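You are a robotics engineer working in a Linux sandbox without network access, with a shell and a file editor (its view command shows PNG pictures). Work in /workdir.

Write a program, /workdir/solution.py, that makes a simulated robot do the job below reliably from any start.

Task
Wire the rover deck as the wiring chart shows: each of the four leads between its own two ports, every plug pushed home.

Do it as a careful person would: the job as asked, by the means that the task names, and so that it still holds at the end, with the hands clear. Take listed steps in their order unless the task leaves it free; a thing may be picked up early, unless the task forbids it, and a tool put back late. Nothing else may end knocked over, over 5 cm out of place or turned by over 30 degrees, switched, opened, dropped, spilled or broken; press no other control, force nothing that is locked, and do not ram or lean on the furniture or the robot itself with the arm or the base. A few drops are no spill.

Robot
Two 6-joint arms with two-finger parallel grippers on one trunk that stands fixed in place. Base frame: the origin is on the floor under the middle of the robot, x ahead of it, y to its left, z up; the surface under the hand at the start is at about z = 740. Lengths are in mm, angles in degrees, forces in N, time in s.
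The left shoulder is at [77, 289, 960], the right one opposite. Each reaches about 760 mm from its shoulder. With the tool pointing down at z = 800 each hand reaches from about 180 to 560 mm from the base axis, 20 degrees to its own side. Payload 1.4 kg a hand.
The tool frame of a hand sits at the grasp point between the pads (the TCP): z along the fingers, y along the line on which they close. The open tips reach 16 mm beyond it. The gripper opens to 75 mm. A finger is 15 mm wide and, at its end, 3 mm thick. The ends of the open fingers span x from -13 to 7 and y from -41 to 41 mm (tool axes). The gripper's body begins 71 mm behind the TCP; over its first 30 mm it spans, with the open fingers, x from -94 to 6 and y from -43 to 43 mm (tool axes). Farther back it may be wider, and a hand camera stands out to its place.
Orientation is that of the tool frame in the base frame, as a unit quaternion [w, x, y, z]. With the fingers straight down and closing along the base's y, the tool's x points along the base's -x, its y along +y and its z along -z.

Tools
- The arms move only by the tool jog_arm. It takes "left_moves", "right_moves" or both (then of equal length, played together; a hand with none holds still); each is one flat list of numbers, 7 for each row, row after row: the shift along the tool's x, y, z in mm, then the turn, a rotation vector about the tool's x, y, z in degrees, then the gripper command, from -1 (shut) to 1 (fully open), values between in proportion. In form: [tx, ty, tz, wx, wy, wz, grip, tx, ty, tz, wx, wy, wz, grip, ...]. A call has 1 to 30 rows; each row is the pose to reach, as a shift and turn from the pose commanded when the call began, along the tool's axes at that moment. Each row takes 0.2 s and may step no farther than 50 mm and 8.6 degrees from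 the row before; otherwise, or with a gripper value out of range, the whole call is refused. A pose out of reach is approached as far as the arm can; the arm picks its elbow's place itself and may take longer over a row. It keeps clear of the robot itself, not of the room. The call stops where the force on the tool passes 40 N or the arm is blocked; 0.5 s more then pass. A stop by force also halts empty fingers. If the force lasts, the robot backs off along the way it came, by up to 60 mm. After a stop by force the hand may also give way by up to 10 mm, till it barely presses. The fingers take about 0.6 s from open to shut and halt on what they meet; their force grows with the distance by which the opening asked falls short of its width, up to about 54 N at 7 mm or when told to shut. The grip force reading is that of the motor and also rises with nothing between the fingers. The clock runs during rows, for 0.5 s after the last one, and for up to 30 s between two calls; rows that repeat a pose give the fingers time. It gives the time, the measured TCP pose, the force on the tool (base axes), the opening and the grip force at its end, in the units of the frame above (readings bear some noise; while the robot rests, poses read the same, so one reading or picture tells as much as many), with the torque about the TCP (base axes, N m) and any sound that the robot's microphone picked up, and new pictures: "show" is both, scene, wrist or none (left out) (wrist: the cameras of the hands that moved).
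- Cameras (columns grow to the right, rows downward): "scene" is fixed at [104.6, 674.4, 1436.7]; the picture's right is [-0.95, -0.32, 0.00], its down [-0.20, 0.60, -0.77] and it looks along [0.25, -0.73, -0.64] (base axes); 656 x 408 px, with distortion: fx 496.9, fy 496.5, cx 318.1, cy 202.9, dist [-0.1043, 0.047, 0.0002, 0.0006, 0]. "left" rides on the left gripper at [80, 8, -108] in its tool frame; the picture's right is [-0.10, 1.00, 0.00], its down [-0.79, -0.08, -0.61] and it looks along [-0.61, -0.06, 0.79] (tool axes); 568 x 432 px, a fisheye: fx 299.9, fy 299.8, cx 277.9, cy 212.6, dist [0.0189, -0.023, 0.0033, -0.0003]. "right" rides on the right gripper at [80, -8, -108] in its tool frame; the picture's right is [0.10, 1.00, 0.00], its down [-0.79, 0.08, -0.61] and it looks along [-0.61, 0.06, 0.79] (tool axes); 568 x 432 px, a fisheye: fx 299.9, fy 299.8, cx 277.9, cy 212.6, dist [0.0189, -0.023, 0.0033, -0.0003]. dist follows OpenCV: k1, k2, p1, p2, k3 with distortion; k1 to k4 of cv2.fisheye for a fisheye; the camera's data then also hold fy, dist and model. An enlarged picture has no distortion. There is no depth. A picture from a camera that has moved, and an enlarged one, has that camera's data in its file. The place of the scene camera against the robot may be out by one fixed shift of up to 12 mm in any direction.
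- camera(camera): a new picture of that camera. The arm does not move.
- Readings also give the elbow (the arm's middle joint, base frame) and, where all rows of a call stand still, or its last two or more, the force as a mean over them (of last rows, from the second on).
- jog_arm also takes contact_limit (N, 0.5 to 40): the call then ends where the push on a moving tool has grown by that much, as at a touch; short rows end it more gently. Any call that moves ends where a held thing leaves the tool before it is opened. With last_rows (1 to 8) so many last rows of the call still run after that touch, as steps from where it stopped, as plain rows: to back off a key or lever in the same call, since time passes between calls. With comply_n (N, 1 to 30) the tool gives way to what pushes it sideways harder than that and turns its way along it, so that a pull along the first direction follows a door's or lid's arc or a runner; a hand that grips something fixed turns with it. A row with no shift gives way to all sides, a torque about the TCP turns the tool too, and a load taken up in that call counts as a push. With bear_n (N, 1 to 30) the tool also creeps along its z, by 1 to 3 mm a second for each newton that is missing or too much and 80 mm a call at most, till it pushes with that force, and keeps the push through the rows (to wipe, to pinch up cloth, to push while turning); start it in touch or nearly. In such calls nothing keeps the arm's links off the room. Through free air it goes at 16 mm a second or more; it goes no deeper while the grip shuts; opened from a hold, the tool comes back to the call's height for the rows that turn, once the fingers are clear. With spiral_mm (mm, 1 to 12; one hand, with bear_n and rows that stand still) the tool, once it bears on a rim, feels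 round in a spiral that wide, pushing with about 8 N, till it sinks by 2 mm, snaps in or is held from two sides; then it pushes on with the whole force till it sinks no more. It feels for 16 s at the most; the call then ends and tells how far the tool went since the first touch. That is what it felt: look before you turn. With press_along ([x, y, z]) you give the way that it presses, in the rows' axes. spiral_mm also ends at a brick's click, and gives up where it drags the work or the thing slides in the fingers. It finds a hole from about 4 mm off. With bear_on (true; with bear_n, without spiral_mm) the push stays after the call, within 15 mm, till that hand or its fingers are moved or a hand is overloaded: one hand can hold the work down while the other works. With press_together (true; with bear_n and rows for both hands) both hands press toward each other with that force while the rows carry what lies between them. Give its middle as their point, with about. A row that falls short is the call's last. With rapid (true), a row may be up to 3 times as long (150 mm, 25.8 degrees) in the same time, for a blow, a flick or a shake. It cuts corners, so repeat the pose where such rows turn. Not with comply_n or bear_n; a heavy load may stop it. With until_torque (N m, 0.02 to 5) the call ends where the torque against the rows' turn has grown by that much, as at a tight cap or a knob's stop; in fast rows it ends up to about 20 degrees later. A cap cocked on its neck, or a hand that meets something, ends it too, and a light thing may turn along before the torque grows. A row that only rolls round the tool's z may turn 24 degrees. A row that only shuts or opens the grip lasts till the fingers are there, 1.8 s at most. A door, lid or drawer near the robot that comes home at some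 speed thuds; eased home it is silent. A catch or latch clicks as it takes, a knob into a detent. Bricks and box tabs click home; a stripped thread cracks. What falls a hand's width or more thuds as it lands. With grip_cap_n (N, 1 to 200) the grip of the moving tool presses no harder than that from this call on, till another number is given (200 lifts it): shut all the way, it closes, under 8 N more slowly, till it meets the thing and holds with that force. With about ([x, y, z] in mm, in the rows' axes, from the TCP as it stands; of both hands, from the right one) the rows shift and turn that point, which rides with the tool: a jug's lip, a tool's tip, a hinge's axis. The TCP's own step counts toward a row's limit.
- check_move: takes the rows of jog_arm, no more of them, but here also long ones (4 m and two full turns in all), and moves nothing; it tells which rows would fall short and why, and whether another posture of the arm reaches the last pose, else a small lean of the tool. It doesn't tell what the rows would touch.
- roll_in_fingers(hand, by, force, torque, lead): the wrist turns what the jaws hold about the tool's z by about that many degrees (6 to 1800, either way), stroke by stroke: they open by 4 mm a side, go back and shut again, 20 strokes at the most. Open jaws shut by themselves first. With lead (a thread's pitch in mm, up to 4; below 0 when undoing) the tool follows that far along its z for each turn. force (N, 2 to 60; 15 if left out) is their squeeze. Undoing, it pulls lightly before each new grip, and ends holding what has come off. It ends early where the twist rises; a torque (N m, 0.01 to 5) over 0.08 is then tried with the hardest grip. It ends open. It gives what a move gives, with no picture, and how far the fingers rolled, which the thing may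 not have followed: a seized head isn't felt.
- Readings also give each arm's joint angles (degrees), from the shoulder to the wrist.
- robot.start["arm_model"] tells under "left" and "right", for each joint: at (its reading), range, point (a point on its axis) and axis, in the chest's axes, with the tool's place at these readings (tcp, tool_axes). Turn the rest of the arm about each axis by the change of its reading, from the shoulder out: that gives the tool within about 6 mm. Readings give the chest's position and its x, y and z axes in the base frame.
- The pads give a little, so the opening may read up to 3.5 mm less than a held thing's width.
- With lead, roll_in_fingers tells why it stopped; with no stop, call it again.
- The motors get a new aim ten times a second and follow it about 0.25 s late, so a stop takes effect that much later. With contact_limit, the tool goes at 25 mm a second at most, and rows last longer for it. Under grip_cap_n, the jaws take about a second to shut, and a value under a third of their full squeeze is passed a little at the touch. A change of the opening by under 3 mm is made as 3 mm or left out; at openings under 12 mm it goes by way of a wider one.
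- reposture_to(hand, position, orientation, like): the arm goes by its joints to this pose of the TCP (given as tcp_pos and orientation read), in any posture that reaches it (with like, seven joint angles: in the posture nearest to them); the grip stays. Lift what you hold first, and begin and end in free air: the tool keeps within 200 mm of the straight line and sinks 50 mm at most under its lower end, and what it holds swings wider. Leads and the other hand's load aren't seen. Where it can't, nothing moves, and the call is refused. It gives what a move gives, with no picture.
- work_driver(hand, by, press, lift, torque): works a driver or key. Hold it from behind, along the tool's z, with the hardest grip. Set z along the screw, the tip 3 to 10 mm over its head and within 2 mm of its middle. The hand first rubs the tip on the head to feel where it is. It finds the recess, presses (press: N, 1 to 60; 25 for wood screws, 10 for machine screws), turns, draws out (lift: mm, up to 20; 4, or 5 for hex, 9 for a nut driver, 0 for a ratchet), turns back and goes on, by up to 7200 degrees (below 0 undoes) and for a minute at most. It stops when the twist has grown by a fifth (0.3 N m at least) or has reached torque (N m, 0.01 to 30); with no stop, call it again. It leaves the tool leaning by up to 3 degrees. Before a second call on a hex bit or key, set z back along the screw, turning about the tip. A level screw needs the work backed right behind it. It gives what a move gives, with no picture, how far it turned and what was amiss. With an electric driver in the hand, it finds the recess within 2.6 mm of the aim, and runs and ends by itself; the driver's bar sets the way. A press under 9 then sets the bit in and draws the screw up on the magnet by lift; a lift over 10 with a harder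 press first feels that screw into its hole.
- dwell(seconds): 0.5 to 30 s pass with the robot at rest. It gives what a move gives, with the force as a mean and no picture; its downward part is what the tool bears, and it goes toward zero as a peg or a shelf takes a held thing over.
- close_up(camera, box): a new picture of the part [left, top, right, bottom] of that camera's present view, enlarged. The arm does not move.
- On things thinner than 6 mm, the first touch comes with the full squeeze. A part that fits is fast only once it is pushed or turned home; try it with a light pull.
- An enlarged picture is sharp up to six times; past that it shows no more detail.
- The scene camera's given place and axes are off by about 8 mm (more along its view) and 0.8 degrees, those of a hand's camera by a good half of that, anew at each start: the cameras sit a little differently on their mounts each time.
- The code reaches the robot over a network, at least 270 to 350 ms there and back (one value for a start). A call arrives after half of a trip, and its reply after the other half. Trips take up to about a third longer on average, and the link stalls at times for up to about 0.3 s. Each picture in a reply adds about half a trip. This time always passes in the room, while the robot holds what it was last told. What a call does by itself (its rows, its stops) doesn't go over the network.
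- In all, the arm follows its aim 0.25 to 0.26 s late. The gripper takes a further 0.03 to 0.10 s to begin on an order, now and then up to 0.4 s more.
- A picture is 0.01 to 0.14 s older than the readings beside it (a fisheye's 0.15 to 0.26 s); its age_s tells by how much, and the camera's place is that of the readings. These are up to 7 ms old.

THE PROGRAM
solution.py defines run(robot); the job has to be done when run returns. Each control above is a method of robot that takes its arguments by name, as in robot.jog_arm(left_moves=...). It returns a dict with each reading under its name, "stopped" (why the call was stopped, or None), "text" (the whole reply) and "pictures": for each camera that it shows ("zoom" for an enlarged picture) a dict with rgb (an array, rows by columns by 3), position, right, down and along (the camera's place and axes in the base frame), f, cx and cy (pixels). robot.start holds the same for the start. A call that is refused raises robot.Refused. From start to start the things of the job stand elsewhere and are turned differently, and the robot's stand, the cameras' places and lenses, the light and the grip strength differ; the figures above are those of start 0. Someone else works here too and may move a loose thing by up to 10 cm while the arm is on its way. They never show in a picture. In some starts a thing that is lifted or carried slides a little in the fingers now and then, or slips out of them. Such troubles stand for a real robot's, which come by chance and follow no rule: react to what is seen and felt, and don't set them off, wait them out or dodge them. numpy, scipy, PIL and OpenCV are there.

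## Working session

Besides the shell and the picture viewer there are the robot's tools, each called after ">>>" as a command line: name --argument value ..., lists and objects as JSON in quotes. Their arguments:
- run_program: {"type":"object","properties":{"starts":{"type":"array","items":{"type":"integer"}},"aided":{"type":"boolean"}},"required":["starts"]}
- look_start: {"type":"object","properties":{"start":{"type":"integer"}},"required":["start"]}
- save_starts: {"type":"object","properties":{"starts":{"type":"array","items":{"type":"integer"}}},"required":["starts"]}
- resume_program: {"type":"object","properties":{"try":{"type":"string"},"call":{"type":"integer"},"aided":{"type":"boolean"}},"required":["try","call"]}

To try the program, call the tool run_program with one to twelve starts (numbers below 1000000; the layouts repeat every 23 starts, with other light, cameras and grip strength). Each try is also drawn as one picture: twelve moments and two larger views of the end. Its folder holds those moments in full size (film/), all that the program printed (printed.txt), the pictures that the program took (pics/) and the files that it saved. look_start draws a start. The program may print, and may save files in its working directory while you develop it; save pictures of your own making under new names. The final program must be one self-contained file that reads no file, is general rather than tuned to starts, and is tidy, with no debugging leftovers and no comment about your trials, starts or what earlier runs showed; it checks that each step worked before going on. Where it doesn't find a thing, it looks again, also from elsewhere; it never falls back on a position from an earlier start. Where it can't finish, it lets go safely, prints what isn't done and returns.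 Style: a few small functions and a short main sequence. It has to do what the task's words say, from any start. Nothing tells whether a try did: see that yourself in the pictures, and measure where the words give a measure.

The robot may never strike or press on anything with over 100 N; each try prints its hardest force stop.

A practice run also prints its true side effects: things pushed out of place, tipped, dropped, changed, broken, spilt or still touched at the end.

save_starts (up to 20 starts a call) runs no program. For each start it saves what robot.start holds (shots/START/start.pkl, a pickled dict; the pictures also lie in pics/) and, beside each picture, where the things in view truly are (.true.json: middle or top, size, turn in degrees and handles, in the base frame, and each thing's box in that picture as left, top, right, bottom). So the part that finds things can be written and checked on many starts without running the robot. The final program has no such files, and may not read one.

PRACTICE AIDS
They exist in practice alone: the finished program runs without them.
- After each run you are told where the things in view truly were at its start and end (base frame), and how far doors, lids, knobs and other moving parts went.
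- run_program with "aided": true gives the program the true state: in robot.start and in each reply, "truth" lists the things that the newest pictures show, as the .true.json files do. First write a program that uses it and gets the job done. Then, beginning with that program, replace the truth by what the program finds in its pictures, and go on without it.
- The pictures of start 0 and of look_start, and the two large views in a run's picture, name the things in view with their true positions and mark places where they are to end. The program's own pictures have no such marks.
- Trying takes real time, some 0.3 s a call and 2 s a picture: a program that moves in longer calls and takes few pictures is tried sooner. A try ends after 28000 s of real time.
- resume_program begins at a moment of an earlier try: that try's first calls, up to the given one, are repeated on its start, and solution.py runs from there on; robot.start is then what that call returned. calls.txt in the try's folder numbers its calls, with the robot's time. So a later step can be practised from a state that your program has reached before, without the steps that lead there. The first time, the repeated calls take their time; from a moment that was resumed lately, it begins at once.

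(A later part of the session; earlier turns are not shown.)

```bash
cd /workdir && cat src/g_work.py src/z_dev.py
```

```text
# ---------------------------------------------------------------- handling a plug

CARRY = 62                      # height of the fingertips on the way
# Newtons aimed at, row by row. The harder pushes end in a stop, whose recoil may draw the plug back.
FIRM = (7, 14, 20, 30, 20, 14, 7, 3, 0)
PUSHES = [FIRM] + [(6, 12, 18, 34, top, top, 34, 18, 6, 0) for top in (34, 42, 48, 53, 53)]


def close_on(grip, least, most):
    grip.arm.grip(0)
    grip.arm.snapped = False
    log('width', grip.arm.width)  # DEV
    if not least < grip.arm.width < most:
        raise Trouble(f"the fingers did not close on the {grip.colour} plug alone")


def pick(grip, plug, exact):
    """Takes a plug off the table; if exact, flat by its sides."""
    arm, width = grip.arm, PLUGS[grip.colour][1 if on_its_side(grip.colour, plug) else 0]
    arm.opening = grip.opening
    travel(arm, raised(level(plug) @ grip.hand, 38), 90)
    plug = sight_again(arm.zoom(apply(plug, MIDDLE), 69), grip.colour, plug, 14)
    log('pick', parts(plug), 'hand', gap(level(plug) @ grip.hand, arm.hand)[:3])  # DEV
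    arm.approach(*[raised(level(plug) @ grip.hand, height) for height in (30, 18, 12)])
    with suppress(Trouble):     # from so near, glare can hide its colour
        plug = sight_again(arm.zoom(apply(plug, MIDDLE), 61), grip.colour, plug, 6)
    log('pick', parts(plug), 'hand', gap(level(plug) @ grip.hand, arm.hand)[:3])  # DEV
    arm.approach(*[raised(level(plug) @ grip.hand, height) for height in (17, 7, -0.7)])
    log('down', gap(level(plug) @ grip.hand, arm.hand)[:3], arm.force)  # DEV
    if gap(level(plug) @ grip.hand, arm.hand)[2] > 8 and arm.force[2] > 12:
        raise Trouble(f"something keeps the fingers from the {grip.colour} plug")
    close_on(grip, width - 2, width + (0.3 if exact else 1.8 + abs(roll_of(plug)) / 7))


def lift(arm, crossing):
    """Lifts the hand, and away from the leads that cross its plug so that they slide off."""
    away = (arm.hand[:3, 3] - crossing.mean(0)) * [1, 1, 0] if len(crossing) > 10 else np.zeros(3)
    goals = [pose(far * away / max(norm(away), 1)) @ raised(arm.hand, CARRY - 15) for far in (70, 45, 20, 0)]
    log('lift', len(crossing), away) if len(crossing) else 0  # DEV
    arm.go(raised(arm.hand, 20), next((T for T in goals if T[0, 3] < -70 and in_reach(arm, T, 0)), goals[-1]))


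def check_hold(grip, view):
    """Finds the plug's pose in the hand anew."""
    hand = view.camera @ inv(grip.arm.eye)
    kept = fit_plug(view, grip.colour, hand @ grip.held, np.array([0.5, 0.3, 0.3, 1, 0.7, 0.7]), (0.8, 0.5, 0.4))
    moved = fit_plug(view, grip.colour, hand @ grip.held, np.array([2, 1, 2, 2, 5, 1.5]))
    plug, share = moved if moved[1] > kept[1] + 0.1 else kept
    log('held %.2f' % share, parts(inv(plug) @ hand), grip.arm.width)  # DEV
    grip.best_fit = max(grip.best_fit, share)
    if share < grip.best_fit / 2 or grip.arm.width < PLUGS[grip.colour][0] - 3:
        raise Trouble(f"the {grip.colour} plug has slipped")
    grip.held = inv(hand) @ plug


def let_go(grip):
    """Opens the fingers a little and draws them up and away."""
    grip.arm.grip(grip.opening)
    here = grip.arm.hand
    back = pose((-8, 0, 0)) if here[0, 3] > -50 and here[2, 3] > 20 else pose()
    grip.arm.go(back @ raised(here, 25), back @ back @ raised(here, 45))


def lay_down(grip, spot):
    hand = spot @ inv(grip.held)
    travel(grip.arm, raised(hand, 15), CARRY)
    grip.arm.approach(raised(hand, 15), raised(hand, 8), raised(hand, 1.5))


def port_view(arm, port):
    """A close-up of a port with the labels beside it."""
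    y = PORTS[port][0]
    return arm.zoom((0, y - np.sign(y) * 35 * (abs(y) > 200), PORT_HEIGHT), 135)


def hover(arm, port, hand):
    """Goes over a pose of the hand at a port, and learns the arm's errors there. Gives the view."""
    for back, up in ((25, 55), (50, 60), (70, 45)):
        goal = pose((-back, 0, up)) @ hand
        travel(arm, goal, 70)
        if norm(gap(goal, arm.hand)[:3]) > 20:
            raise Trouble(f"the {arm.side} hand is held back")
        view = port_view(arm, port)
        if register(view, 9, 7):
            arm.learn(view)
            return view
    raise Trouble(f"the labels at {port} can't be read")


def at_port(grip, port):
    """Where the held plug is seen to be from its port."""
    view = port_view(grip.arm, port)
    register(view, 5, 4)
    check_hold(grip, view)
    plug = inv(port_pose(port)) @ view.camera @ inv(grip.arm.eye) @ grip.held
    log('at', parts(plug), 'model', gap(port_pose(port), grip.arm.hand @ grip.held)[:3])  # DEV
    return plug


def press(arm, aims, rapid=False):
    """Plays rows that press on a plug; they may well end in a stop."""
    with suppress(Trouble):
        arm.play(aims, rapid)
    log('push', 'snap' * arm.snapped)  # DEV


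def enter(grip, aim):
    """Slides the nose lightly down over the hole, wagging, then wiggles it in under a growing push."""
    arm, nose, hand = grip.arm, PLUGS[grip.colour][2], aim @ inv(grip.held)
    arm.approach(*[pose((-nose - room, 0, 2)) @ hand for room in (16, 6, 1.5)])
    ahead, home = (arm.reach(pose((5, 0, 0)) @ arm.hand) - arm.q) / 5, arm.reach(hand)
    forward, left, up = (arm.pressing(apply(grip.held, (nose, 0, 0)), way) for way in np.eye(3))
    wag, bob = np.resize([0, 1, 0, -1], 17), np.resize([1, 0, -1, 0], 17)
    arm.play([arm.aim + ahead * (1.5 + 7 * i / 16) + 0.8 * left * wag[i] for i in range(17)])
    rows = [arm.aim + 2 * forward] + [arm.aim + 4 * forward + i / 4 * (left * wag[i] + up * bob[i] / 2) for i in range(17)]
    rows += [arm.aim + (home - arm.aim) * min(1, i / 3) + force * forward for i, force in enumerate((8, 13, 18, 18, 18, 13, 8, 3, 0))]
    press(arm, rows)


def push(grip, forces, askew=(0, 0, 0)):
    """Pushes the held plug along the port, turning it straight from how askew it stands."""
    arm, plug = grip.arm, grip.arm.hand @ grip.held
    straight = arm.aim + arm.reach(plug @ pose(turn=-np.clip(askew, -3, 3)) @ inv(grip.held)) - arm.q
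    forward = arm.pressing(grip.held[:3, 3], (1, 0, 0))
    press(arm, [straight + forward * force for force in forces], rapid=True)


def push_home(grip, port, pushes):
    """Pushes harder and harder till the plug snaps in. Tells whether its nose has stayed in the hole."""
    while not grip.arm.snapped:
        plug = at_port(grip, port)
        if plug[0, 3] < -8.3 or norm(plug[1:3, 3]) > 3.5:
            return False
        if not pushes:
            break
        push(grip, pushes.pop(0), parts(plug)[3:])
    push(grip, FIRM)
    return True


def seat(grip, port, wired):
    """Lines the held plug up with the port that it is near, and pushes it in."""
    arm, nose, pushes = grip.arm, PLUGS[grip.colour][2], list(PUSHES)
    for offset in (0, 0, 0, 2, -2, 0):
        before = grip.held
        arm.approach(*[pose((-nose - room, 0, 0)) @ port_pose(port) @ inv(before) for room in (22, 12, 6)])
        miss = apply(at_port(grip, port) @ inv(grip.held) @ before, (nose, 0, 0)) + [6, -offset, -0.5]
        if not can_push(grip, port, wired, -1) or inv(grip.held)[2, 3] > 0:
            raise Trouble(f"the {grip.colour} plug sits badly in the fingers")
        enter(grip, pose(-np.clip(miss, -6, 6)) @ port_pose(port))
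        if push_home(grip, port, pushes):
            return
    raise Trouble(f"the {grip.colour} plug does not enter {port}")


def plug_in(grip, port, wired):
    """Carries the held plug to its port and seats it."""
    arm = grip.arm
    check_hold(grip, arm.zoom(apply(arm.hand @ grip.held, MIDDLE), 55))
    inward = arm.hand
    inward[:3, 3] = -100, inward[1, 3] + 0.6 * (PORTS[port][0] - inward[1, 3]), CARRY + 8
    if arm.hand[0, 3] < -140 and in_reach(arm, inward, 0):     # turned out there, the lead would swing over the edge
        arm.go(inward)
    check_hold(grip, hover(arm, port, port_pose(port) @ inv(grip.held)))
    arm.go(pose((-PLUGS[grip.colour][2] - 25, 0, 8)) @ port_pose(port) @ inv(grip.held))
    seat(grip, port, wired)


def inspect(arms, port, wired):
    """Looks down on a port, and notes in wired where the plug in it is."""
    colour, y = COLOURS[port], PORTS[port][0]
    arm, hand = next((arm, hand) for arm in nearest_first(arms, y) for tilt in (8, 20, 33)
                     for hand in [hand_pose((0, y, 50), 0, tilt)] if in_reach(arm, pose((-25, 0, 55)) @ hand, 20))
    arm.opening = 75
    view = hover(take_turn(arms, arm), port, hand)
    fits = [fit_plug(view, colour, port_pose(port) @ pose((-out, 0, 0)), np.array([3, 0.6, 0.3, 5, 4, 4]), pivot=(out, 0, 0))
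            for out in range(0, PLUGS[colour][2] + 1, 3)]
    plug, share = max(fits, key=lambda fit: fit[1])
    log('inspect', port, '%.2f' % share, gap(port_pose(port), plug))  # DEV
    wired.pop(port, None)
    if share > 0.5:
        wired[port] = plug


@contextmanager
def handling(arms, grip, port, spot, wired):
    """Ends with letting go and a look at the port. After trouble, a plug still held is laid on the spot."""
    arm = grip.arm
    try:
        yield
    except Trouble:
        if arm.opening == 0 and arm.width > 3 and arm.hand[2, 3] > 20:
            arm.go(pose((-25 if arm.hand[0, 3] > -70 else 0, 0, 0)) @ arm.hand)
            lay_down(grip, spot)
        raise
    finally:
        let_go(grip)
        if port:
            inspect(arms, port, wired)


def reseat(arms, port, wired, tried):
    """Takes a plug that is not quite in and presses it home, or else seats it anew."""
    plug, grip = wired[port], ways_in(arms, COLOURS[port], port, wired)[0][1]
    arm, hand, width = take_turn(arms, grip.arm), level(plug) @ grip.hand, PLUGS[grip.colour][0]
    forces = PUSHES[min(2 * len(tried_on(plug, tried)), len(PUSHES) - 1)]
    tried.append((plug, grip))
    log('RESEAT', port)  # DEV
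    arm.opening = grip.opening
    hover(arm, port, hand)
    with handling(arms, grip, port, lying(grip.colour, (-100, plug[1, 3]), 0), wired):
        arm.approach(raised(hand, 30), raised(hand, 12), hand)
        close_on(grip, width - 2, width + 1.8)
        if plug[0, 3] > -3.5:
            push(grip, forces)
            push(grip, FIRM)
        else:
            seat(grip, port, wired)


def next_job(arms, plugs, clutter, wired, tried):
    """(grip, port, spot, plug, cover) for a plug of the next lead, or None if no hand gets at one."""
    choices, todo = [], list(jobs(plugs, wired, tried))
    for colour, rough, port in (job for job in todo if job[0] == todo[0][0]):
        try:
            plug, cover = look_down(arms, colour, rough)
            spots = free_spots(colour, plug, [other for other in plugs[colour] if other is not rough], wired, clutter)
            price, grip, port, spot = choose_grip(arms, colour, plug, port, wired, cover, spots, tried_on(plug, tried))
        except Trouble as trouble:
            log('TROUBLE (skip)', trouble)  # DEV
            tried.append((rough, None))
            continue
        log('cover', len(cover), grip.covers(level(plug), cover), price)  # DEV
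        choices.append((price, grip, port, spot, plug, cover))
        if price < 20 or len(cover) < 20:
            break
    return min(choices, key=lambda choice: choice[0])[1:] if choices else None


def wire_next(arms, wired, tried):
    """Puts the next plug into its port, or first moves it to a better place. A begun lead goes first."""
    begun = [colour for colour in LEADS if len(free_ports(colour, wired)) == 1]
    colours = begun if begun and len(tried) < 24 else [colour for colour in LEADS if free_ports(colour, wired)]
    plugs, clutter = find_plugs(arms, colours, wired)
    ends = [job[:2] for job in jobs(plugs, wired, tried)] + [(COLOURS[port], wired[port]) for port in wired if COLOURS[port] in begun]
    if not ends:
        raise Trouble("no loose plug is to be seen")
    job = next_job(arms, plugs, clutter, wired, tried)
    if job is None:
        return tug(arms, *ends[0], wired, tried)
    grip, port, spot, plug, cover = job
    arm = take_turn(arms, grip.arm)
    tried.append((plug, grip))
    log('JOB', grip.colour, port or 'over', parts(plug)[[0, 1, 3, 5]], arm.side, grip.back, round(grip.opening), parts(grip.hand)[3:], None if port else parts(spot)[[0, 1, 3, 5]])  # DEV
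    with handling(arms, grip, port, spot, wired):
        pick(grip, plug, exact=bool(port))
        if port:
            lift(arm, cover[np.abs(apply(inv(level(plug)), cover)[:, 1]) < 9])
            plug_in(grip, port, wired)
        else:
            lay_down(grip, spot)


def not_home(wired, tried):
    """The ports whose plugs stand out. A little more is allowed of one that was pressed again."""
    return [port for port, plug in wired.items() if plug[0, 3] < -0.8 - 0.25 * min(3, len(tried_on(plug, tried)))]


def wire_all(arms, wired, tried):
    """Works till a last look along the deck shows every plug home."""
    troubles = 0  # DEV
    for _ in range(40):
        checkpoint(str(_), arms, wired)  # DEV
        try:
            if not_home(wired, tried):
                reseat(arms, not_home(wired, tried)[0], wired, tried)
            elif len(wired) < len(COLOURS):
                wire_next(arms, wired, tried)
            else:
                for port in sorted(COLOURS, key=lambda port: PORTS[port][0]):
                    inspect(arms, port, wired)
                if len(wired) == len(COLOURS) and not not_home(wired, tried):
                    return
        except Trouble as trouble:
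            print("Trying again:", trouble)
            log('TROUBLE', trouble)  # DEV
            troubles += 1  # DEV
            if troubles > 9: break  # DEV


def run(robot):
    arms, wired, tried = [Arm(robot, side) for side in ("left", "right")], {}, []
    try:
        for arm in arms:
            park(arm)
        for arm in arms:
            get_bearings(arm)
            log(arm.errors)  # DEV
        wire_all(arms, wired, tried)
    except Trouble as trouble:
        print("Giving up:", trouble)
    for arm in arms:
        with suppress(Trouble):
            park(arm)
    for port in COLOURS:
        if port not in wired or port in not_home(wired, tried):
            print(f"Not done: no {COLOURS[port]} plug is home in {port}.")


# ======================= development harness
import pickle as _pk, time as _time, traceback as _tb
np.set_printoptions(precision=2, suppress=True, linewidth=220)
_REC = []
def log(*a):
    with open('log.txt', 'a') as f: print(len(_REC), *a, file=f)
class _Rec:
    def __init__(s, robot): s.r = robot; s.start = robot.start; s.Refused = robot.Refused; s.npic = 0
    def __getattr__(s, name):
        def call(**kw):
            t = _time.time()
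            r = getattr(s.r, name)(**kw)
            c = dict(r); c['pictures'] = {k: {a: b for a, b in p.items() if a != 'rgb'} for k, p in r.get('pictures', {}).items()}
            _REC.append((name, kw, c, _time.time() - t))
            if r.get('stopped') or 'heard' in r.get('text', '') or 'short' in r.get('text', ''): log('REPLY', r.get('stopped'), [l for l in r['text'].split('\n') if 'heard' in l or 'short' in l])
            return r
        return call
def harness(f):
    def run(robot):
        t = _time.time()
        try: f(_Rec(robot))
        except Exception: log(_tb.format_exc()); raise
        finally:
            log('real time', _time.time() - t, 'cpu', _time.process_time(), {n: (sum(r[0] == n for r in _REC), round(sum(r[3] for r in _REC if r[0] == n))) for n in {r[0] for r in _REC}})
            _pk.dump(_FITS, open('fits.pkl', 'wb')); st = dict(robot.start); _pk.dump((st, _REC), open('rec.pkl', 'wb'))
    return run

import base64 as _b64, copy as _copy
def checkpoint(name, arms, extra=None):
    out = []
    for A in arms:
        d = dict(A.__dict__); d.pop('robot'); l = dict(d.pop('lens').__dict__); l['rgb'] = l['rgb'].shape; d['_lens'] = l; out.append(d)
    _pk.dump((out, extra), open(f'cp_{name}.pkl', 'wb')); log('CHECKPOINT', name)
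def restore(robot):
    ds, extra = _pk.loads(_b64.b64decode(_STATE)); arms = []
    for d in ds:
        A = Arm.__new__(Arm); l = d.pop('_lens'); A.__dict__.update(d); A.robot = robot; A.anchored = None
        A.lens = View.__new__(View); l['rgb'] = np.zeros(l['rgb'], np.float32); A.lens.__dict__.update(l); arms.append(A)
    return arms, extra

_FITS = []
_fit_plug = fit_plug
def fit_plug(view, colour, guess, slack, *a, **k):
    out = _fit_plug(view, colour, guess, slack, *a, **k); _FITS.append((len(_REC) - 1, view.camera.copy(), colour, guess, slack, out)); return out
```

```bash
cd /workdir && cat dv.py jb.py pv.py cat.py res.py full.py cm.py t26.py; ls runs | tail -30
```

```text
import sys, glob, json, pickle, re
import numpy as np, cv2
np.set_printoptions(precision=2, suppress=True, linewidth=220)
from mont import mont
def load(run):
    d=sorted(glob.glob(f'/workdir/runs/{run}*'))[0] if '/' not in run else run
    st,rec=pickle.load(open(d+'/rec.pkl','rb'))
    files={}
    for f in sorted(glob.glob(d+'/pics/*.png'),key=lambda f:int(f.split('/')[-1].split('_')[0])):
        n,c=f.split('/')[-1][:-4].split('_'); 
        if int(n)>0: files.setdefault(c,[]).append(f)
    for c in files: files[c]=files[c][len(files[c])-sum(c in r[2]['pictures'] for r in rec):]
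    for name,kw,r,t in rec:
        for c,p in r['pictures'].items(): p['file']=files[c].pop(0)
    return st,rec
def pic(p):
    q=dict(p); q['rgb']=cv2.imread(p['file'])[...,::-1].copy(); return q
class Replay:
    class Refused(Exception): pass
    def __init__(s,run): s.start,s.rec=load(run); s.n=0
    def __getattr__(s,name):
        def call(**kw):
            n,k,r,t=s.rec[s.n]; s.n+=1
            assert n==name,(n,name,s.n)
            r=dict(r); r['pictures']={c:pic(p) for c,p in r['pictures'].items()}; return r
        return call
def drawfit(v,c,plug,size=380,half=24):
    import main as M
    im=np.clip(v.rgb,0,255).astype(np.uint8)[...,::-1].copy()
    pm=v.f[0]/np.linalg.norm(M.apply(plug,M.MIDDLE)-v.camera[:3,3]); mid=v.project(M.apply(plug,M.MIDDLE-[3,0,0])); k=size/(2*half*pm)
    A=np.array([[-k,0,size/2+k*mid[0]],[0,-k,size/2+k*mid[1]]])
    out=cv2.warpAffine(im,A,(size,size),flags=cv2.INTER_CUBIC)
    m=cv2.warpAffine(M.coloured(v.rgb,c).astype(np.uint8),A,(size,size),flags=cv2.INTER_NEAREST)>0; out[~m]=out[~m]*0.7
    p,n=M.outline(v,plug,M.plug_shape(c)); px=v.project(M.apply(plug,p)); e=px+M.colour_edges(v,c,px,n,round(0.8*pm)+1)[:,None]*n
    for a,b in zip(px,e):
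        cv2.circle(out,tuple(np.int32((A@[*a,1])*8)),8,(255,255,255),-1,cv2.LINE_AA,3)
        if np.isfinite(b).all(): cv2.circle(out,tuple(np.int32((A@[*b,1])*8)),8,(255,0,255),-1,cv2.LINE_AA,3)
    return out
def arms_of(run,k):
    import main as M
    d=sorted(glob.glob(f'/workdir/runs/{run}*'))[0]
    ds,extra=pickle.load(open(f'{d}/cp_{k}.pkl','rb')); arms=[]
    for d in ds:
        A=M.Arm.__new__(M.Arm); A.__dict__.update(d); arms.append(A)
    return arms,extra
def view_of(rec,A,n):
    k=n-1
    while A.side+'_tcp_pos' not in rec[k][2]: k-=1
    A.read(rec[k][2]); return A.seen(pic(list(rec[n-1][2]['pictures'].values())[0]))
# compact job log: python3 jb.py RUN [from]
import sys,re,glob
def nums(s): return [float(x) for x in re.findall(r'-?\d+\.\d*',s)]
d=sorted(glob.glob(f'runs/{sys.argv[1]}*'),key=len)[0]; lo=int(sys.argv[2]) if len(sys.argv)>2 else 0; hi=int(sys.argv[3]) if len(sys.argv)>3 else 9999
out='';cov=''
for l in open(d+'/log.txt'):
    w=l.split()
    if len(w)<2 or not w[0].isdigit() or not lo<=int(w[0])<=hi: continue
    if w[1]=='CHECKPOINT': out+='\n%s cp%s'%(w[0],w[2])
    elif w[1]=='cover': cov=' c'+w[3] if w[3]!='0' else ''
    elif w[1]=='JOB':
        port=l[l.index(w[2])+len(w[2])+1:l.index('[')].replace('COMPUTER: ','')[:5].strip(); n=nums(l[l.index('['):]); m=re.search(r'\] (l|r)\w+ (\d+) (\d+)',l)
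        out+=' @%s %s %s [%d %d r%d h%d] %s b%s o%s (%d %d %d)%s'%(w[0],w[2][0],port,*map(round,n[:4]),*m.groups(),*map(round,n[4:7]),cov)+('' if 'None' in l else ' ->[%d %d r%d h%d]'%tuple(map(round,n[7:11])))
    elif w[1]=='PULL': out+=' @%s TUG %s'%(w[0],' '.join(w[2:5]))+str([round(x) for x in nums(l[l.index('['):])])
    elif w[1]=='RESEAT': out+=' RESEAT '+' '.join(w[2:])[-8:]
    elif w[1]=='width': out+=' w%.1f'%float(w[2])
    elif w[1]=='at': out+=' |%.1f'%nums(l)[0]
    elif w[1]=='push' and 'snap' in l: out+='S'
    elif w[1]=='inspect': n=nums(l); out+=' =>%.1f(%.1f)'%(n[1],n[0]) if n[0]>.3 else ' =>none'
    elif w[1]=='TROUBLE': out+=' !'+' '.join(w[3:])[:48]
    elif w[1]=='candidate': out+=' cand'
print(out.strip())
# usage: pv.py RUN size call call ... : shows the pictures of these calls, upright
from dv import *
st,rec=load(sys.argv[1]); S=int(sys.argv[2]); ims=[]
for n in map(int,sys.argv[3:]):
    while not rec[n-1][2]['pictures']: n-=1
    for p in rec[n-1][2]['pictures'].values():
        im=cv2.imread(p['file'])[::-1,::-1]; im=cv2.resize(im,None,fx=S/im.shape[1],fy=S/im.shape[1],interpolation=cv2.INTER_AREA); cv2.putText(im,str(n),(4,16),0,0.5,(255,0,255),1); ims.append(im)
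mont(ims,'v/m.png',cols=min(len(ims),max(1,1300//S)))
import cv2,numpy as np,sys
a=[cv2.imread('v/'+n+'.png') for n in sys.argv[1:]]; w=max(x.shape[1] for x in a)
cv2.imwrite('v/m3.png',np.vstack([np.pad(x,((0,0),(0,w-x.shape[1]),(0,0))) for x in a]))
@harness
def run(robot):
    arms, wired = restore(robot)
    wire_all(arms, wired, [])
    for arm in arms: park(arm)
    robot.jog_arm(left_moves=[0,0,0,0,0,0,0],show='both')
_run = run
@harness
def run(robot):
    _run(robot)
    robot.jog_arm(left_moves=[0,0,0,0,0,0,0],show='both')
@harness
def run(robot):
    arms = [Arm(robot, side) for side in ("left", "right")]
    for arm in arms: park(arm)
    arm = arms[1]; out = []
    def ask(goals):
        origin = inv(arm.chain(arm.aim)[0]); rows = []
        for q in goals: rows += [*parts(origin @ arm.chain(q)[0]), 1]
        r = robot.check_move(right_moves=[float(x) for x in rows]); return r
    for x, y, h, t in ((330, -160, -10, 33), (400, -160, -10, 33), (250, -230, 0, 0), (265, -80, 86, 33)):
        q = [arm.reach(hand_pose((x, y, z), h, t), arm.rest) for z in (80, 0)]
        r = ask(q); log(x, y, h, t, {k: v for k, v in r.items() if k != 'pictures'})
    rng = np.random.default_rng(0)
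    for i in range(500):
        x, y, h, t, z = rng.uniform(235, 400), rng.uniform(-380, 60), rng.uniform(-130, 130), rng.choice([0, 15, 20, 24, 33, 38]), rng.choice([0, 0, 0, 60, 130])
        T = hand_pose((x, y, z), h, t)
        if not in_reach(arm, T): continue
        q = [arm.reach(raised(T, up), arm.rest) for up in (60, 0)]
        out.append(((x, y, z, h, t), q[1], ask(q)['text']))
    _pk.dump(out, open('cm.pkl', 'wb'))
from dv import *
from main import *
o=pickle.load(open('runs/039_start62/cm.pkl','rb')); R=Replay('039_start62'); A=Arm(R,'right')
Q=np.array([q for p,q,t in o]); bad=np.array(['short' in t for p,q,t in o]); P=np.array([p for p,q,t in o])
T=np.array([A.chain(q)[0] for q in Q])
print(A.pivots, A.home)
for p,q,t in o:
    if 'short' in t: print(np.array(p).round(),q.round(),re.search(r'short by \S+',t)[0], apply(A.chain(q)[0],(80,0,-108)).round())
# best separating rule: a point of the hand against a plane
best=[]
for a in range(-100,141,20):
  for b in range(-260,-60,20):
    X=np.array([apply(t,(a,0,b)) for t in T])
    for ang in range(-60,61,10):
      for el in range(-40,41,10):
        n=pose(turn=(0,0,ang))[:3,:3]@pose(turn=(0,el,0))[:3,0]; v=X@n
        th=v[bad].max(); best.append(((v[~bad]<=th).sum(),a,b,ang,el,th))
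print(sorted(best)[:6])
032_start5
033_start1
034_start30
034_start31
034_start32
034_start33
034_start34
034_start35
034_start36
034_start37
034_start39
034_start40
034_start41
034_start43
035_start39
036_start32
037_start33
038_start44
038_start45
038_start46
038_start47
038_start48
038_start49
038_start50
038_start51
038_start52
038_start53
038_start59
038_start62
039_start62
```

```bash
cd /workdir && python3 jb.py 038_start44 | head -80; echo; python3 jb.py 038_start53 | head -80
```

```text
40 cp0 @52 b CAMER [-32 -6 r-2 h-93] l b21 o35 (-11 142 18) w16.2 |-14.2 |-5.2SS =>-0.1(1.0)
76 cp1 @81 b USB B [-74 70 r-1 h-37] l b21 o35 (0 147 0) w16.2 |-16.0SS =>0.3(1.0)
102 cp2 @113 g DRIVE [-36 -134 r-1 h74] r b21 o30 (0 147 0) w10.9 |-21.0SS =>-0.1(1.0)
135 cp3 @140 g SERIA [-43 -93 r0 h16] r b21 o30 (0 147 0) w10.9 |-20.9 |-5.3SS =>-0.1(1.0)
163 cp4 @175 r 12 V [-199 47 r0 h-107] l b21 o31 (0 147 0) w12.2 |-16.2 |-5.6SS =>0.2(1.0)
201 cp5 @206 r BATTE [-158 31 r0 h-119] l b21 o31 (0 147 0) w12.2 =>none !left hand is held back
225 cp6 cand cand cand !no hand gets at the red plug !hand gets at the red lead
241 cp7 cand !no hand gets at the red plug !hand gets at the red lead
253 cp8 cand cand cand !no hand gets at the red plug !hand gets at the red lead
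269 cp9 cand cand cand !no hand gets at the red plug !hand gets at the red lead
285 cp10 cand !no hand gets at the red plug !hand gets at the red lead
299 cp11 cand !no hand gets at the red plug !hand gets at the red lead
313 cp12 cand cand cand !no hand gets at the red plug !hand gets at the red lead
329 cp13 cand !no hand gets at the red plug !hand gets at the red lead
341 cp14 cand !no hand gets at the red plug !hand gets at the red lead

38 cp0 @50 g DRIVE [-18 -35 r-1 h74] r b21 o22 (-4 142 -12) w11.2 |-19.1 |-5.7 |-4.7 |-4.8 |-5.6SS =>-0.2(1.0)
81 cp1 @86 g SERIA [-60 -34 r1 h42] r b21 o30 (0 147 0) w11.2 |-21.2 |-5.5 |-4.5SS =>-0.0(1.0)
112 cp2 @125 b CAMER [-26 60 r2 h-69] l b21 o35 (4 142 12) w16.9 |-13.1 |-5.7SS =>0.2(1.0)
149 cp3 @155 b USB B [-68 48 r0 h-45] r b21 o35 (0 147 0) w16.2 |-14.2 |-5.8SS =>0.1(1.0)
179 cp4 @187 y SCANN [-156 15 r0 h110] r b21 o34 (0 147 0) w15.1 |-18.0 |-2.0SS =>0.3(1.0)
214 cp5 @219 y NET A [-174 -61 r0 h77] r b21 o34 (0 147 0) w15.1 |-18.5 |-4.9SS =>-0.1(1.0)
243 cp6 !no hand gets at the red plug @252 r 12 V [-198 35 r2 h-59] l b21 o31 (0 147 0) w12.2 |-15.3SS =>-0.5(1.0)
274 cp7 @279 r BATTE [-180 37 r1 h-124] l b21 o31 (0 147 0) w12.2 =>none !left hand is held back
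298 cp8 !no hand gets at the red plug !hand gets at the red lead
305 cp9 !no hand gets at the red plug !hand gets at the red lead
312 cp10 cand !no hand gets at the red plug @325 TUG left 0 0[-95, 155, 2, -67, -142, 213, 8, -67] w2.2
333 cp11 !no hand gets at the red plug !hand gets at the red lead
340 cp12 @345 r over [-40 80 r2 h-28] l b30 o24 (11 143 38) ->[-117 69 r0 h-25] w0.0 !fingers did not close on the red plug alone
353 cp13 cand @363 r BATTE [-29 93 r2 h-26] l b25 o31 (-15 146 5) w12.2 =>none !left arm halted: stopped in row 9 (left hand): t
377 cp14 @387 r BATTE [-25 96 r11 h-18] l b21 o31 (1 142 4) =>none !red plug is not where it was
394 cp15 cand @404 r BATTE [-24 95 r5 h-18] l b21 o31 (0 147 0) c1 =>none !red plug is not where it was
410 cp16 @415 r BATTE [-25 95 r3 h-18] l b21 o31 (-33 137 -2) c8 w12.2 =>none !left arm halted: stopped in row 9 (left hand): t
430 cp17 !no hand gets at the red plug !hand gets at the red lead
```

```bash
cd /workdir && ls runs/038_start44 runs/038_start44/film; for s in 45 46 47 48 49 50 51 52 59 62; do echo "== $s"; python3 jb.py 038_start$s; done
```

```text
runs/038_start44:
calls.txt
cp_0.pkl
cp_1.pkl
cp_10.pkl
cp_11.pkl
cp_12.pkl
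cp_13.pkl
cp_14.pkl
cp_2.pkl
cp_3.pkl
cp_4.pkl
cp_5.pkl
cp_6.pkl
cp_7.pkl
cp_8.pkl
cp_9.pkl
film
film.png
fits.pkl
log.txt
pics
printed.txt
rec.pkl
solution.py

runs/038_start44/film:
00_0s.png
01_40s.png
02_65s.png
03_102s.png
04_136s.png
05_194s.png
06_241s.png
07_345s.png
08_432s.png
09_611s.png
10_719s.png
11_777s.png
== 45
40 cp0 !no hand gets at the blue plug @58 b over [-58 158 r1 h-75] l b9 o28 (0 160 0) c4 ->[-166 161 r0 h-75] w16.0
68 cp1 @84 b over [-13 171 r-1 h-59] l b30 o28 (8 145 26) ->[-86 236 r0 h-75] w16.2
94 cp2 @110 g DRIVE [-60 -39 r0 h97] r b21 o30 (0 147 0) w11.2 |-18.9 |-4.4SS =>-0.0(1.0)
135 cp3 @144 g SERIA [-99 -53 r0 h54] r b21 o30 (0 147 0) w11.0 |-20.5 |-5.4SS =>0.1(1.0)
168 cp4 @179 b CAMER [-81 232 r0 h-66] l b21 o35 (0 142 0) w16.2 |-13.7 |-4.4SS =>-0.1(1.0)
203 cp5 @208 b USB B [-176 75 r0 h-81] l b21 o35 (0 147 0) w16.0 |-15.1 |-5.5SS =>0.3(1.0)
232 cp6 @240 r BATTE [-128 12 r0 h-113] l b21 o31 (0 147 0) w12.1 |-16.0 =>none !red plug sits badly in the fingers
261 cp7 cand @286 y SCANN [-155 -68 r1 h59] r b25 o26 (0 147 0) c1 w15.1 |-18.7 |-2.5SS =>-0.1(1.0)
311 cp8 @316 y NET A [-199 -43 r0 h78] r b21 o34 (0 147 0) w15.1 |-23.7 |-6.6 |-3.2SS =>-0.1(1.0)
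343 cp9 cand @369 r BATTE [-181 81 r-48 h71] l b21 o31 (38 141 22) w12.2 |-19.7 |-5.5SS =>-0.7(1.0)
395 cp10 cand cand cand cand cand cand @423 TUG left 0 180[-229, 238, 2, -160, -80, 250, 170, 180, -110, 373, 8, -150] w2.2
432 cp11 @437 r 12 V [-239 240 r0 h-141] l b25 o31 (-35 150 -6) w12.2 |-13.8 =>none !red plug sits badly in the fingers
462 cp12 @467 r 12 V [-210 205 r0 h-114] l b21 o31 (0 147 0) w12.2 |-15.1SS =>-0.6(1.0)
491 cp13 =>-0.2(1.0) =>0.1(1.0) =>0.2(1.0) =>0.1(1.0) =>0.2(1.0) =>-0.5(1.0) =>-0.2(1.0) =>-0.8(0.9)
509 cp14 RESEAT 12 V OUT w12.1 =>-0.6(1.0)
519 cp15 =>-0.2(1.0) =>-0.1(1.0) =>-0.1(1.0) =>0.0(1.0) =>0.2(1.0) =>-0.1(1.0) =>-0.2(1.0) =>-0.4(1.0)
== 46
38 cp0 @53 g DRIVE [-28 11 r-6 h87] r b21 o22 (-4 147 -13) w11.2 |-19.5 |-5.4 |-3.9SS =>0.0(1.0)
80 cp1 @85 g SERIA [-77 -28 r1 h49] r b21 o30 (0 147 0) w11.0 |-22.4SS =>-0.0(1.0)
106 cp2 cand cand cand @145 b CAMER [-40 75 r1 h-72] l b21 o35 (0 142 0) w16.0 |-15.4SS =>-0.0(1.0)
167 cp3 @172 b USB B [-83 77 r-1 h-49] l b21 o35 (0 147 0) w16.0 |-16.2 |-4.9SS =>0.1(1.0)
195 cp4 cand cand cand @229 r BATTE [-187 29 r0 h-88] l b21 o31 (0 147 0) w12.2 |-14.9 |-6.8SS =>-0.4(1.0)
254 cp5 @259 r 12 V [-233 38 r0 h-102] l b21 o31 (0 147 0) w12.0 |-16.8 |-5.4SS =>0.0(1.0)
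285 cp6 cand cand cand cand !no hand gets at the yellow plug @321 TUG right 0 0[-227, -176, 2, 64, -225, -216, 8, 64] w1.9
329 cp7 @335 y SCANN [-198 -150 r0 h64] r b21 o34 (0 147 0) w15.0 |-20.7 |-4.2 |-3.5SS =>0.0(1.0)
363 cp8 @368 y NET A [-213 -99 r0 h81] r b21 o34 (0 147 0) w15.0 |-19.8 |-4.7SS =>-0.2(1.0)
393 cp9 =>-0.1(1.0) =>0.1(1.0) =>-0.2(1.0) =>-0.1(1.0) =>-0.1(1.0) =>0.0(1.0) =>-0.3(1.0) =>-0.5(1.0)
== 47
44 cp0 @57 g DRIVE [-15 -63 r3 h64] r b25 o22 (-4 142 -12) w11.3 |-21.1 |-4.7 |-2.7SS =>0.2(1.0)
84 cp1 @89 g SERIA [-66 -100 r0 h44] r b21 o30 (0 147 0) w11.0 |-20.9 |-15.0 |-18.4 |-5.7SS =>0.2(1.0)
118 cp2 @130 b CAMER [-63 124 r0 h-78] l b21 o35 (0 142 0) w15.9 |-15.8 |-5.3SS =>0.4(1.0)
153 cp3 @158 b over [-94 98 r4 h-52] l b9 o28 (0 160 0) c25 ->[-81 139 r0 h-50] w15.9
168 cp4 @173 b USB B [-73 107 r0 h-48] l b21 o35 (0 147 0) w15.9 |-16.5SS =>0.8(1.0)
194 cp5 !no hand gets at the yellow plug @205 y NET A [-153 -18 r0 h77] r b21 o34 (0 147 0) w15.4 |-21.5SS =>0.1(1.0)
227 cp6 @232 y SCANN [-63 13 r-2 h64] r b21 o34 (-4 147 -13) w14.8 =>none !yellow plug has slipped
248 cp7 @253 y SCANN [-105 28 r0 h89] r b21 o34 (0 147 0) w15.1 |-17.0 |-3.9SS =>0.2(0.9)
278 cp8 @289 r over [-132 29 r0 h-118] l b9 o24 (0 160 0) ->[-126 -14 r0 h-75] w11.9
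300 cp9 @308 r BATTE [-134 -6 r0 h-96] l b21 o31 (0 147 0) w12.2 |-14.7 |-6.2SS =>-0.6(0.9)
332 cp10 @339 r 12 V [-161 -10 r5 h-112] l b21 o31 (0 147 0) w12.2 |-14.9 |-3.9SS =>0.4(1.0)
364 cp11 =>0.2(1.0) =>0.1(1.0) =>0.1(1.0) =>0.2(1.0) =>0.8(0.9) =>0.4(1.0) =>0.1(1.0) =>-0.4(1.0)
== 48
38 cp0 @56 b CAMER [-63 22 r0 h-122] l b21 o35 (-26 141 23) w16.5 |-14.8 |-7.1 |-5.2SS =>-0.2(1.0)
84 cp1 @89 b USB B [-102 58 r-1 h-122] l b21 o35 (-16 150 4) w16.3 |-14.3 |-4.0SS =>0.1(1.0)
113 cp2 @125 g DRIVE [-72 -127 r-2 h109] r b21 o30 (15 146 -5) w11.0 |-20.7 |-5.7SS =>0.1(1.0)
150 cp3 @156 g SERIA [-78 -72 r0 h37] l b21 o30 (0 147 0) w11.0 |-19.8SS =>-0.1(1.0)
177 cp4 @190 y NET A [-201 -44 r0 h80] r b21 o34 (0 147 0) w15.2 |-21.7 |-5.2SS =>0.2(1.0)
214 cp5 @219 y over [-155 -53 r8 h82] r b30 o27 (0 160 0) c29 ->[-126 -86 r0 h75] w15.0
230 cp6 @235 y SCANN [-74 -114 r0 h16] r b21 o34 (0 147 0) w15.2 |-18.8 |-4.0 |-3.2SS =>0.3(1.0)
262 cp7 @270 r BATTE [-177 118 r0 h-82] l b21 o31 (0 147 0) w12.1 |-14.7 |-7.4SS =>-0.2(1.0)
296 cp8 @301 r 12 V [-219 110 r1 h-93] l b21 o31 (0 147 0) w12.1 |-14.3SS =>-0.1(1.0)
326 cp9 =>0.2(1.0) =>0.2(1.0) =>0.2(1.0) =>-0.1(1.0) =>0.0(1.0) =>0.1(1.0) =>-0.4(1.0) =>-0.4(1.0)
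== 49
38 cp0 @53 g DRIVE [-37 -93 r-2 h106] r b21 o30 (27 146 -22) w11.4 |-19.9 |-5.7 |-5.8 |-5.0SS =>-0.1(1.0)
83 cp1 @89 g SERIA [-50 -84 r0 h24] l b21 o30 (0 147 0) w10.9 |-18.2 |-5.9 |-2.8 |-3.0SS =>-1.6(1.0)
118 cp2 RESEAT : SERIAL w10.9 =>-0.3(1.0)
128 cp3 @138 b CAMER [-67 31 r-1 h-96] l b21 o35 (0 142 0) w15.9 |-13.3SS =>-0.1(1.0)
160 cp4 @165 b USB B [-108 70 r0 h-60] l b21 o35 (0 147 0) w16.1 |-14.5 |-5.0SS =>-0.0(1.0)
188 cp5 @198 y SCANN [-153 -79 r1 h63] r b21 o34 (0 147 0) w15.1 |-18.6 |-2.4SS =>-0.0(1.0)
222 cp6 @227 y NET A [-196 -54 r1 h68] r b21 o34 (0 147 0) w15.3 |-19.6 |-5.1SS =>-0.0(1.0)
252 cp7 @258 r BATTE [-184 43 r0 h-86] l b21 o23 (0 147 0) w12.2 |-14.0 |-6.8SS =>-0.2(1.0)
283 cp8 @288 r 12 V [-231 38 r0 h-103] l b21 o31 (0 147 0) w12.2 |-13.8 |-5.6SS =>-0.2(1.0)
314 cp9 =>-0.0(1.0) =>-0.1(1.0) =>0.0(1.0) =>-0.3(1.0) =>-0.1(1.0) =>-0.1(1.0) =>-0.2(1.0) =>-0.6(1.0)
== 50
38 cp0 @51 b CAMER [-49 120 r0 h-70] l b21 o35 (0 142 0) w16.0 |-14.5 |-6.3 |-3.7SS =>0.0(1.0)
78 cp1 @84 b USB B [-89 106 r0 h-41] r b21 o35 (0 147 0) w16.0 |-13.4SS =>0.3(1.0)
107 cp2 @117 g DRIVE [-62 -105 r-3 h119] r b21 o30 (31 144 -9) w11.1 |-19.4 |-6.0SS =>0.2(0.9)
142 cp3 @149 g SERIA [-89 -91 r0 h51] r b21 o30 (0 147 0) w11.1 |-19.9 |-5.2SS =>-0.2(1.0)
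172 cp4 @181 r BATTE [-158 14 r0 h-99] l b21 o31 (0 147 0) w12.1 |-14.1 |-7.4SS =>-0.1(1.0)
206 cp5 @211 r 12 V [-199 46 r0 h-89] l b21 o31 (0 147 0) w12.1 |-14.9 |-6.5SS =>-0.1(1.0)
235 cp6 !no hand gets at the yellow plug @244 y NET A [-224 -131 r0 h107] r b21 o34 (0 147 0) w15.3 |-19.9 |-5.8SS =>-0.2(1.0)
270 cp7 @275 y SCANN [-116 -123 r0 h11] r b21 o26 (0 147 0) c6 w15.1 |-17.0 =>none !yellow plug sits badly in the fingers
295 cp8 !no hand gets at the yellow plug @302 TUG right 0 0[-123, -147, 2, -10, -158, -140, 8, -10] w3.2
310 cp9 @315 y over [-63 -152 r-5 h-7] r b9 o27 (0 147 0) c31 ->[-96 -175 r0 h0] w15.3
325 cp10 @330 y SCANN [-95 -176 r1 h-5] r b21 o34 (0 147 0) w15.3 |-18.3 |-2.8SS =>0.2(1.0)
354 cp11 =>0.2(1.0) =>-0.2(0.9) =>-0.3(1.0) =>-0.2(1.0) =>-0.2(1.0) =>0.1(1.0) =>-0.3(1.0) =>-0.1(1.0)
== 51
38 cp0 @53 b over [-25 26 r0 h-89] l b19 o28 (5 158 28) ->[-106 111 r0 h-75] w15.6
63 cp1 @79 b CAMER [-76 82 r0 h-79] l b21 o35 (0 142 0) w16.0 |-16.1 |-5.4SS =>-0.1(1.0)
103 cp2 @108 b USB B [-133 91 r7 h-112] l b21 o35 (0 147 0) w16.3 |-14.6 |-2.4SS =>0.1(1.0)
134 cp3 @149 g DRIVE [-79 -24 r-1 h71] r b21 o30 (0 147 0) w10.9 |-18.9 |-5.4SS =>0.4(1.0)
172 cp4 @180 g SERIA [-119 -19 r-1 h59] l b21 o30 (0 147 0) w10.9 |-20.1 |-4.8SS =>-0.1(1.0)
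204 cp5 @216 r BATTE [-86 152 r0 h-93] l b25 o23 (0 147 0) w12.2 |-14.6 |-6.3SS =>-0.2(1.0)
241 cp6 @246 r 12 V [-120 147 r0 h-58] l b21 o31 (0 147 0) w11.9 |-14.8SS =>0.2(1.0)
268 cp7 !no hand gets at the yellow plug @281 y NET A [-216 -14 r0 h69] r b21 o34 (0 147 0) w15.0 |-20.4 |-5.8SS =>-0.7(1.0)
306 cp8 !no hand gets at the yellow plug @317 TUG right 0 0[-209, -84, 2, -50, -225, -52, 8, -50] w2.0
325 cp9 !no hand gets at the yellow plug @336 TUG right 0 0[-211, -70, 2, -55, -225, -45, 8, -55] w1.7
344 cp10 @354 y SCANN [-210 -125 r-1 h-82] r b21 o34 (-31 148 8) w15.3 |-17.9 |-3.5SS =>0.0(1.0)
379 cp11 =>0.1(1.0) =>0.5(1.0) =>-0.7(1.0) =>-0.2(1.0) =>-0.0(1.0) =>0.2(1.0) =>-0.4(1.0) =>-0.3(1.0)
== 52
38 cp0 @57 g DRIVE [-50 -8 r-2 h121] r b21 o30 (28 150 -21) w11.3 |-19.9 |-4.2SS =>-0.2(0.8)
83 cp1 @90 g SERIA [-89 -35 r-1 h115] r b21 o30 (31 144 -9) w11.1 |-20.4 |-5.1 |-4.2SS =>-0.2(1.0)
117 cp2 @127 b CAMER [-56 38 r-1 h-121] l b21 o35 (-26 141 23) w16.2 |-15.4 |-5.1 |-4.1SS =>-0.1(1.0)
155 cp3 @160 b USB B [-91 71 r0 h-119] l b21 o35 (-15 146 5) w16.2 |-14.9SS =>0.2(1.0)
183 cp4 @192 y SCANN [-157 -29 r0 h94] r b21 o34 (0 147 0) w15.1 |-18.8 |-4.2 |-3.8SS =>0.1(1.0)
221 cp5 @229 y NET A [-202 -33 r0 h90] r b21 o34 (0 147 0) w15.1 |-19.9 |-3.3SS =>-0.2(1.0)
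254 cp6 @260 r BATTE [-159 74 r0 h-102] l b21 o31 (0 147 0) w12.2 |-13.3SS =>-0.2(1.0)
283 cp7 @288 r 12 V [-199 82 r0 h-91] l b21 o31 (0 147 0) w12.2 |-14.3 |-5.1SS =>-0.1(1.0)
315 cp8 =>0.2(1.0) =>-0.5(1.0) =>-0.2(1.0) =>-0.2(1.0) =>0.0(1.0) =>0.2(1.0) =>-0.3(1.0) =>-0.5(1.0)
== 59
40 cp0 !no hand gets at the green plug !no hand gets at the green plug !hand gets at the green lead
59 cp1 !no hand gets at the green plug !no hand gets at the green plug !hand gets at the green lead
79 cp2 @94 b CAMER [-16 91 r0 h-60] l b21 o27 (4 142 12) w16.1 |-13.8 |-4.6 |-4.5SS =>-0.1(1.0)
121 cp3 @126 b USB B [-67 73 r2 h-35] l b21 o35 (0 147 0) w16.1 |-16.0 |-5.7SS =>0.2(1.0)
149 cp4 @161 g SERIA [-62 -152 r-1 h87] r b21 o30 (0 147 0) w10.9 |-21.6 |-4.9SS =>0.2(1.0)
186 cp5 @195 g DRIVE [-22 -136 r-1 h-18] r b21 o30 (0 147 0) w11.2 |-20.8 |-5.1SS =>-0.0(1.0)
218 cp6 @229 r BATTE [-166 36 r2 h-100] l b21 o31 (0 147 0) w12.0 |-14.5 |-6.2SS =>-0.5(1.0)
256 cp7 @261 r 12 V [-198 115 r0 h-140] l b21 o31 (-15 146 5) w12.2 |-13.7 |-5.7SS =>-0.6(1.0)
287 cp8 @298 y SCANN [-181 -129 r0 h117] r b21 o34 (0 147 0) w15.1 |-19.5 |-3.5 |-2.5SS =>0.3(1.0)
328 cp9 @333 y NET A [-209 -161 r0 h91] r b21 o34 (0 147 0) w15.1 |-21.2 |-4.2SS =>0.1(1.0)
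359 cp10 =>0.4(1.0) =>0.2(1.0) =>0.0(1.0) =>0.2(1.0) =>-3.3(1.0) =>-0.2(1.0) =>-0.6(0.9) =>-0.4(1.0)
377 cp11 RESEAT R: USB B w16.1 =>-2.9(1.0)
387 cp12 RESEAT R: USB B w16.1 =>-2.6(1.0)
398 cp13 RESEAT R: USB B w16.1 =>-2.1(1.0)
409 cp14 RESEAT R: USB B w16.1 =>-0.3(1.0)
420 cp15 =>0.4(0.9) =>0.1(1.0) =>0.1(1.0) =>0.1(1.0) =>-0.4(1.0) =>-0.5(1.0) =>-0.4(0.8) =>-0.7(1.0)
== 62
42 cp0 @64 g DRIVE [-43 11 r-1 h107] r b21 o30 (31 144 -9) w11.0 |-16.8 |-6.5 |-5.8SS =>-0.1(1.0)
91 cp1 @96 g SERIA [-82 -19 r0 h53] r b21 o30 (0 147 0) w11.0 |-20.9 |-6.1SS =>-0.0(1.0)
120 cp2 @140 b CAMER [-49 145 r1 h-66] l b21 o35 (0 142 0) w16.0 |-14.8 |-3.7SS =>0.1(1.0)
163 cp3 @168 b USB B [-47 88 r0 h-22] l b21 o35 (0 147 0) w16.2 |-15.1SS =>0.2(1.0)
189 cp4 !no hand gets at the yellow plug @215 y NET A [-215 -65 r0 h86] r b21 o34 (0 147 0) =>none !right arm halted: stopped in row 7 (right hand):
225 cp5 !no hand gets at the yellow plug @253 y NET A [-215 -65 r0 h86] r b21 o34 (0 147 0) w15.0 |-21.1 |-5.1SS =>-0.2(1.0)
277 cp6 !no hand gets at the yellow plug @284 TUG right 0 0[-196, -132, 2, 48, -216, -173, 8, 48] w3.2
292 cp7 @303 y SCANN [-143 -164 r1 h-10] r b21 o34 (0 147 0) w0.0 !right hand is held back
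312 cp8 !the yellow plug is not where it was !hand gets at the yellow lead
325 cp9 @337 y SCANN [-143 -163 r-1 h-10] r b21 o34 (0 147 0) w0.0 !right hand is held back
347 cp10 @360 y SCANN [-143 -164 r-1 h-10] r b25 o34 (0 147 0) w0.0 !right hand is held back
371 cp11 @386 y SCANN [-142 -164 r0 h-10] r b25 o34 (0 147 0) !right hand is held back
396 cp12 !the right arm halted: stopped in row 13 (right h @403 TUG right 0 0[-193, -156, 2, -10, -224, -151, 8, -10] w7.2
411 cp13 @425 y SCANN [-175 -171 r-1 h-26] r b21 o34 (0 147 0) w0.0 !right hand is held back
434 cp14 @448 y SCANN [-175 -173 r0 h-26] r b21 o34 (0 147 0) w0.0 !right arm can't reach that far
455 cp15 @469 y SCANN [-176 -173 r0 h-26] r b25 o34 (0 147 0) w0.0 !right arm can't reach that far
477 cp16 @491 y SCANN [-176 -174 r-1 h-26] r b25 o34 (0 147 0) w0.0 !right arm can't reach that far
```

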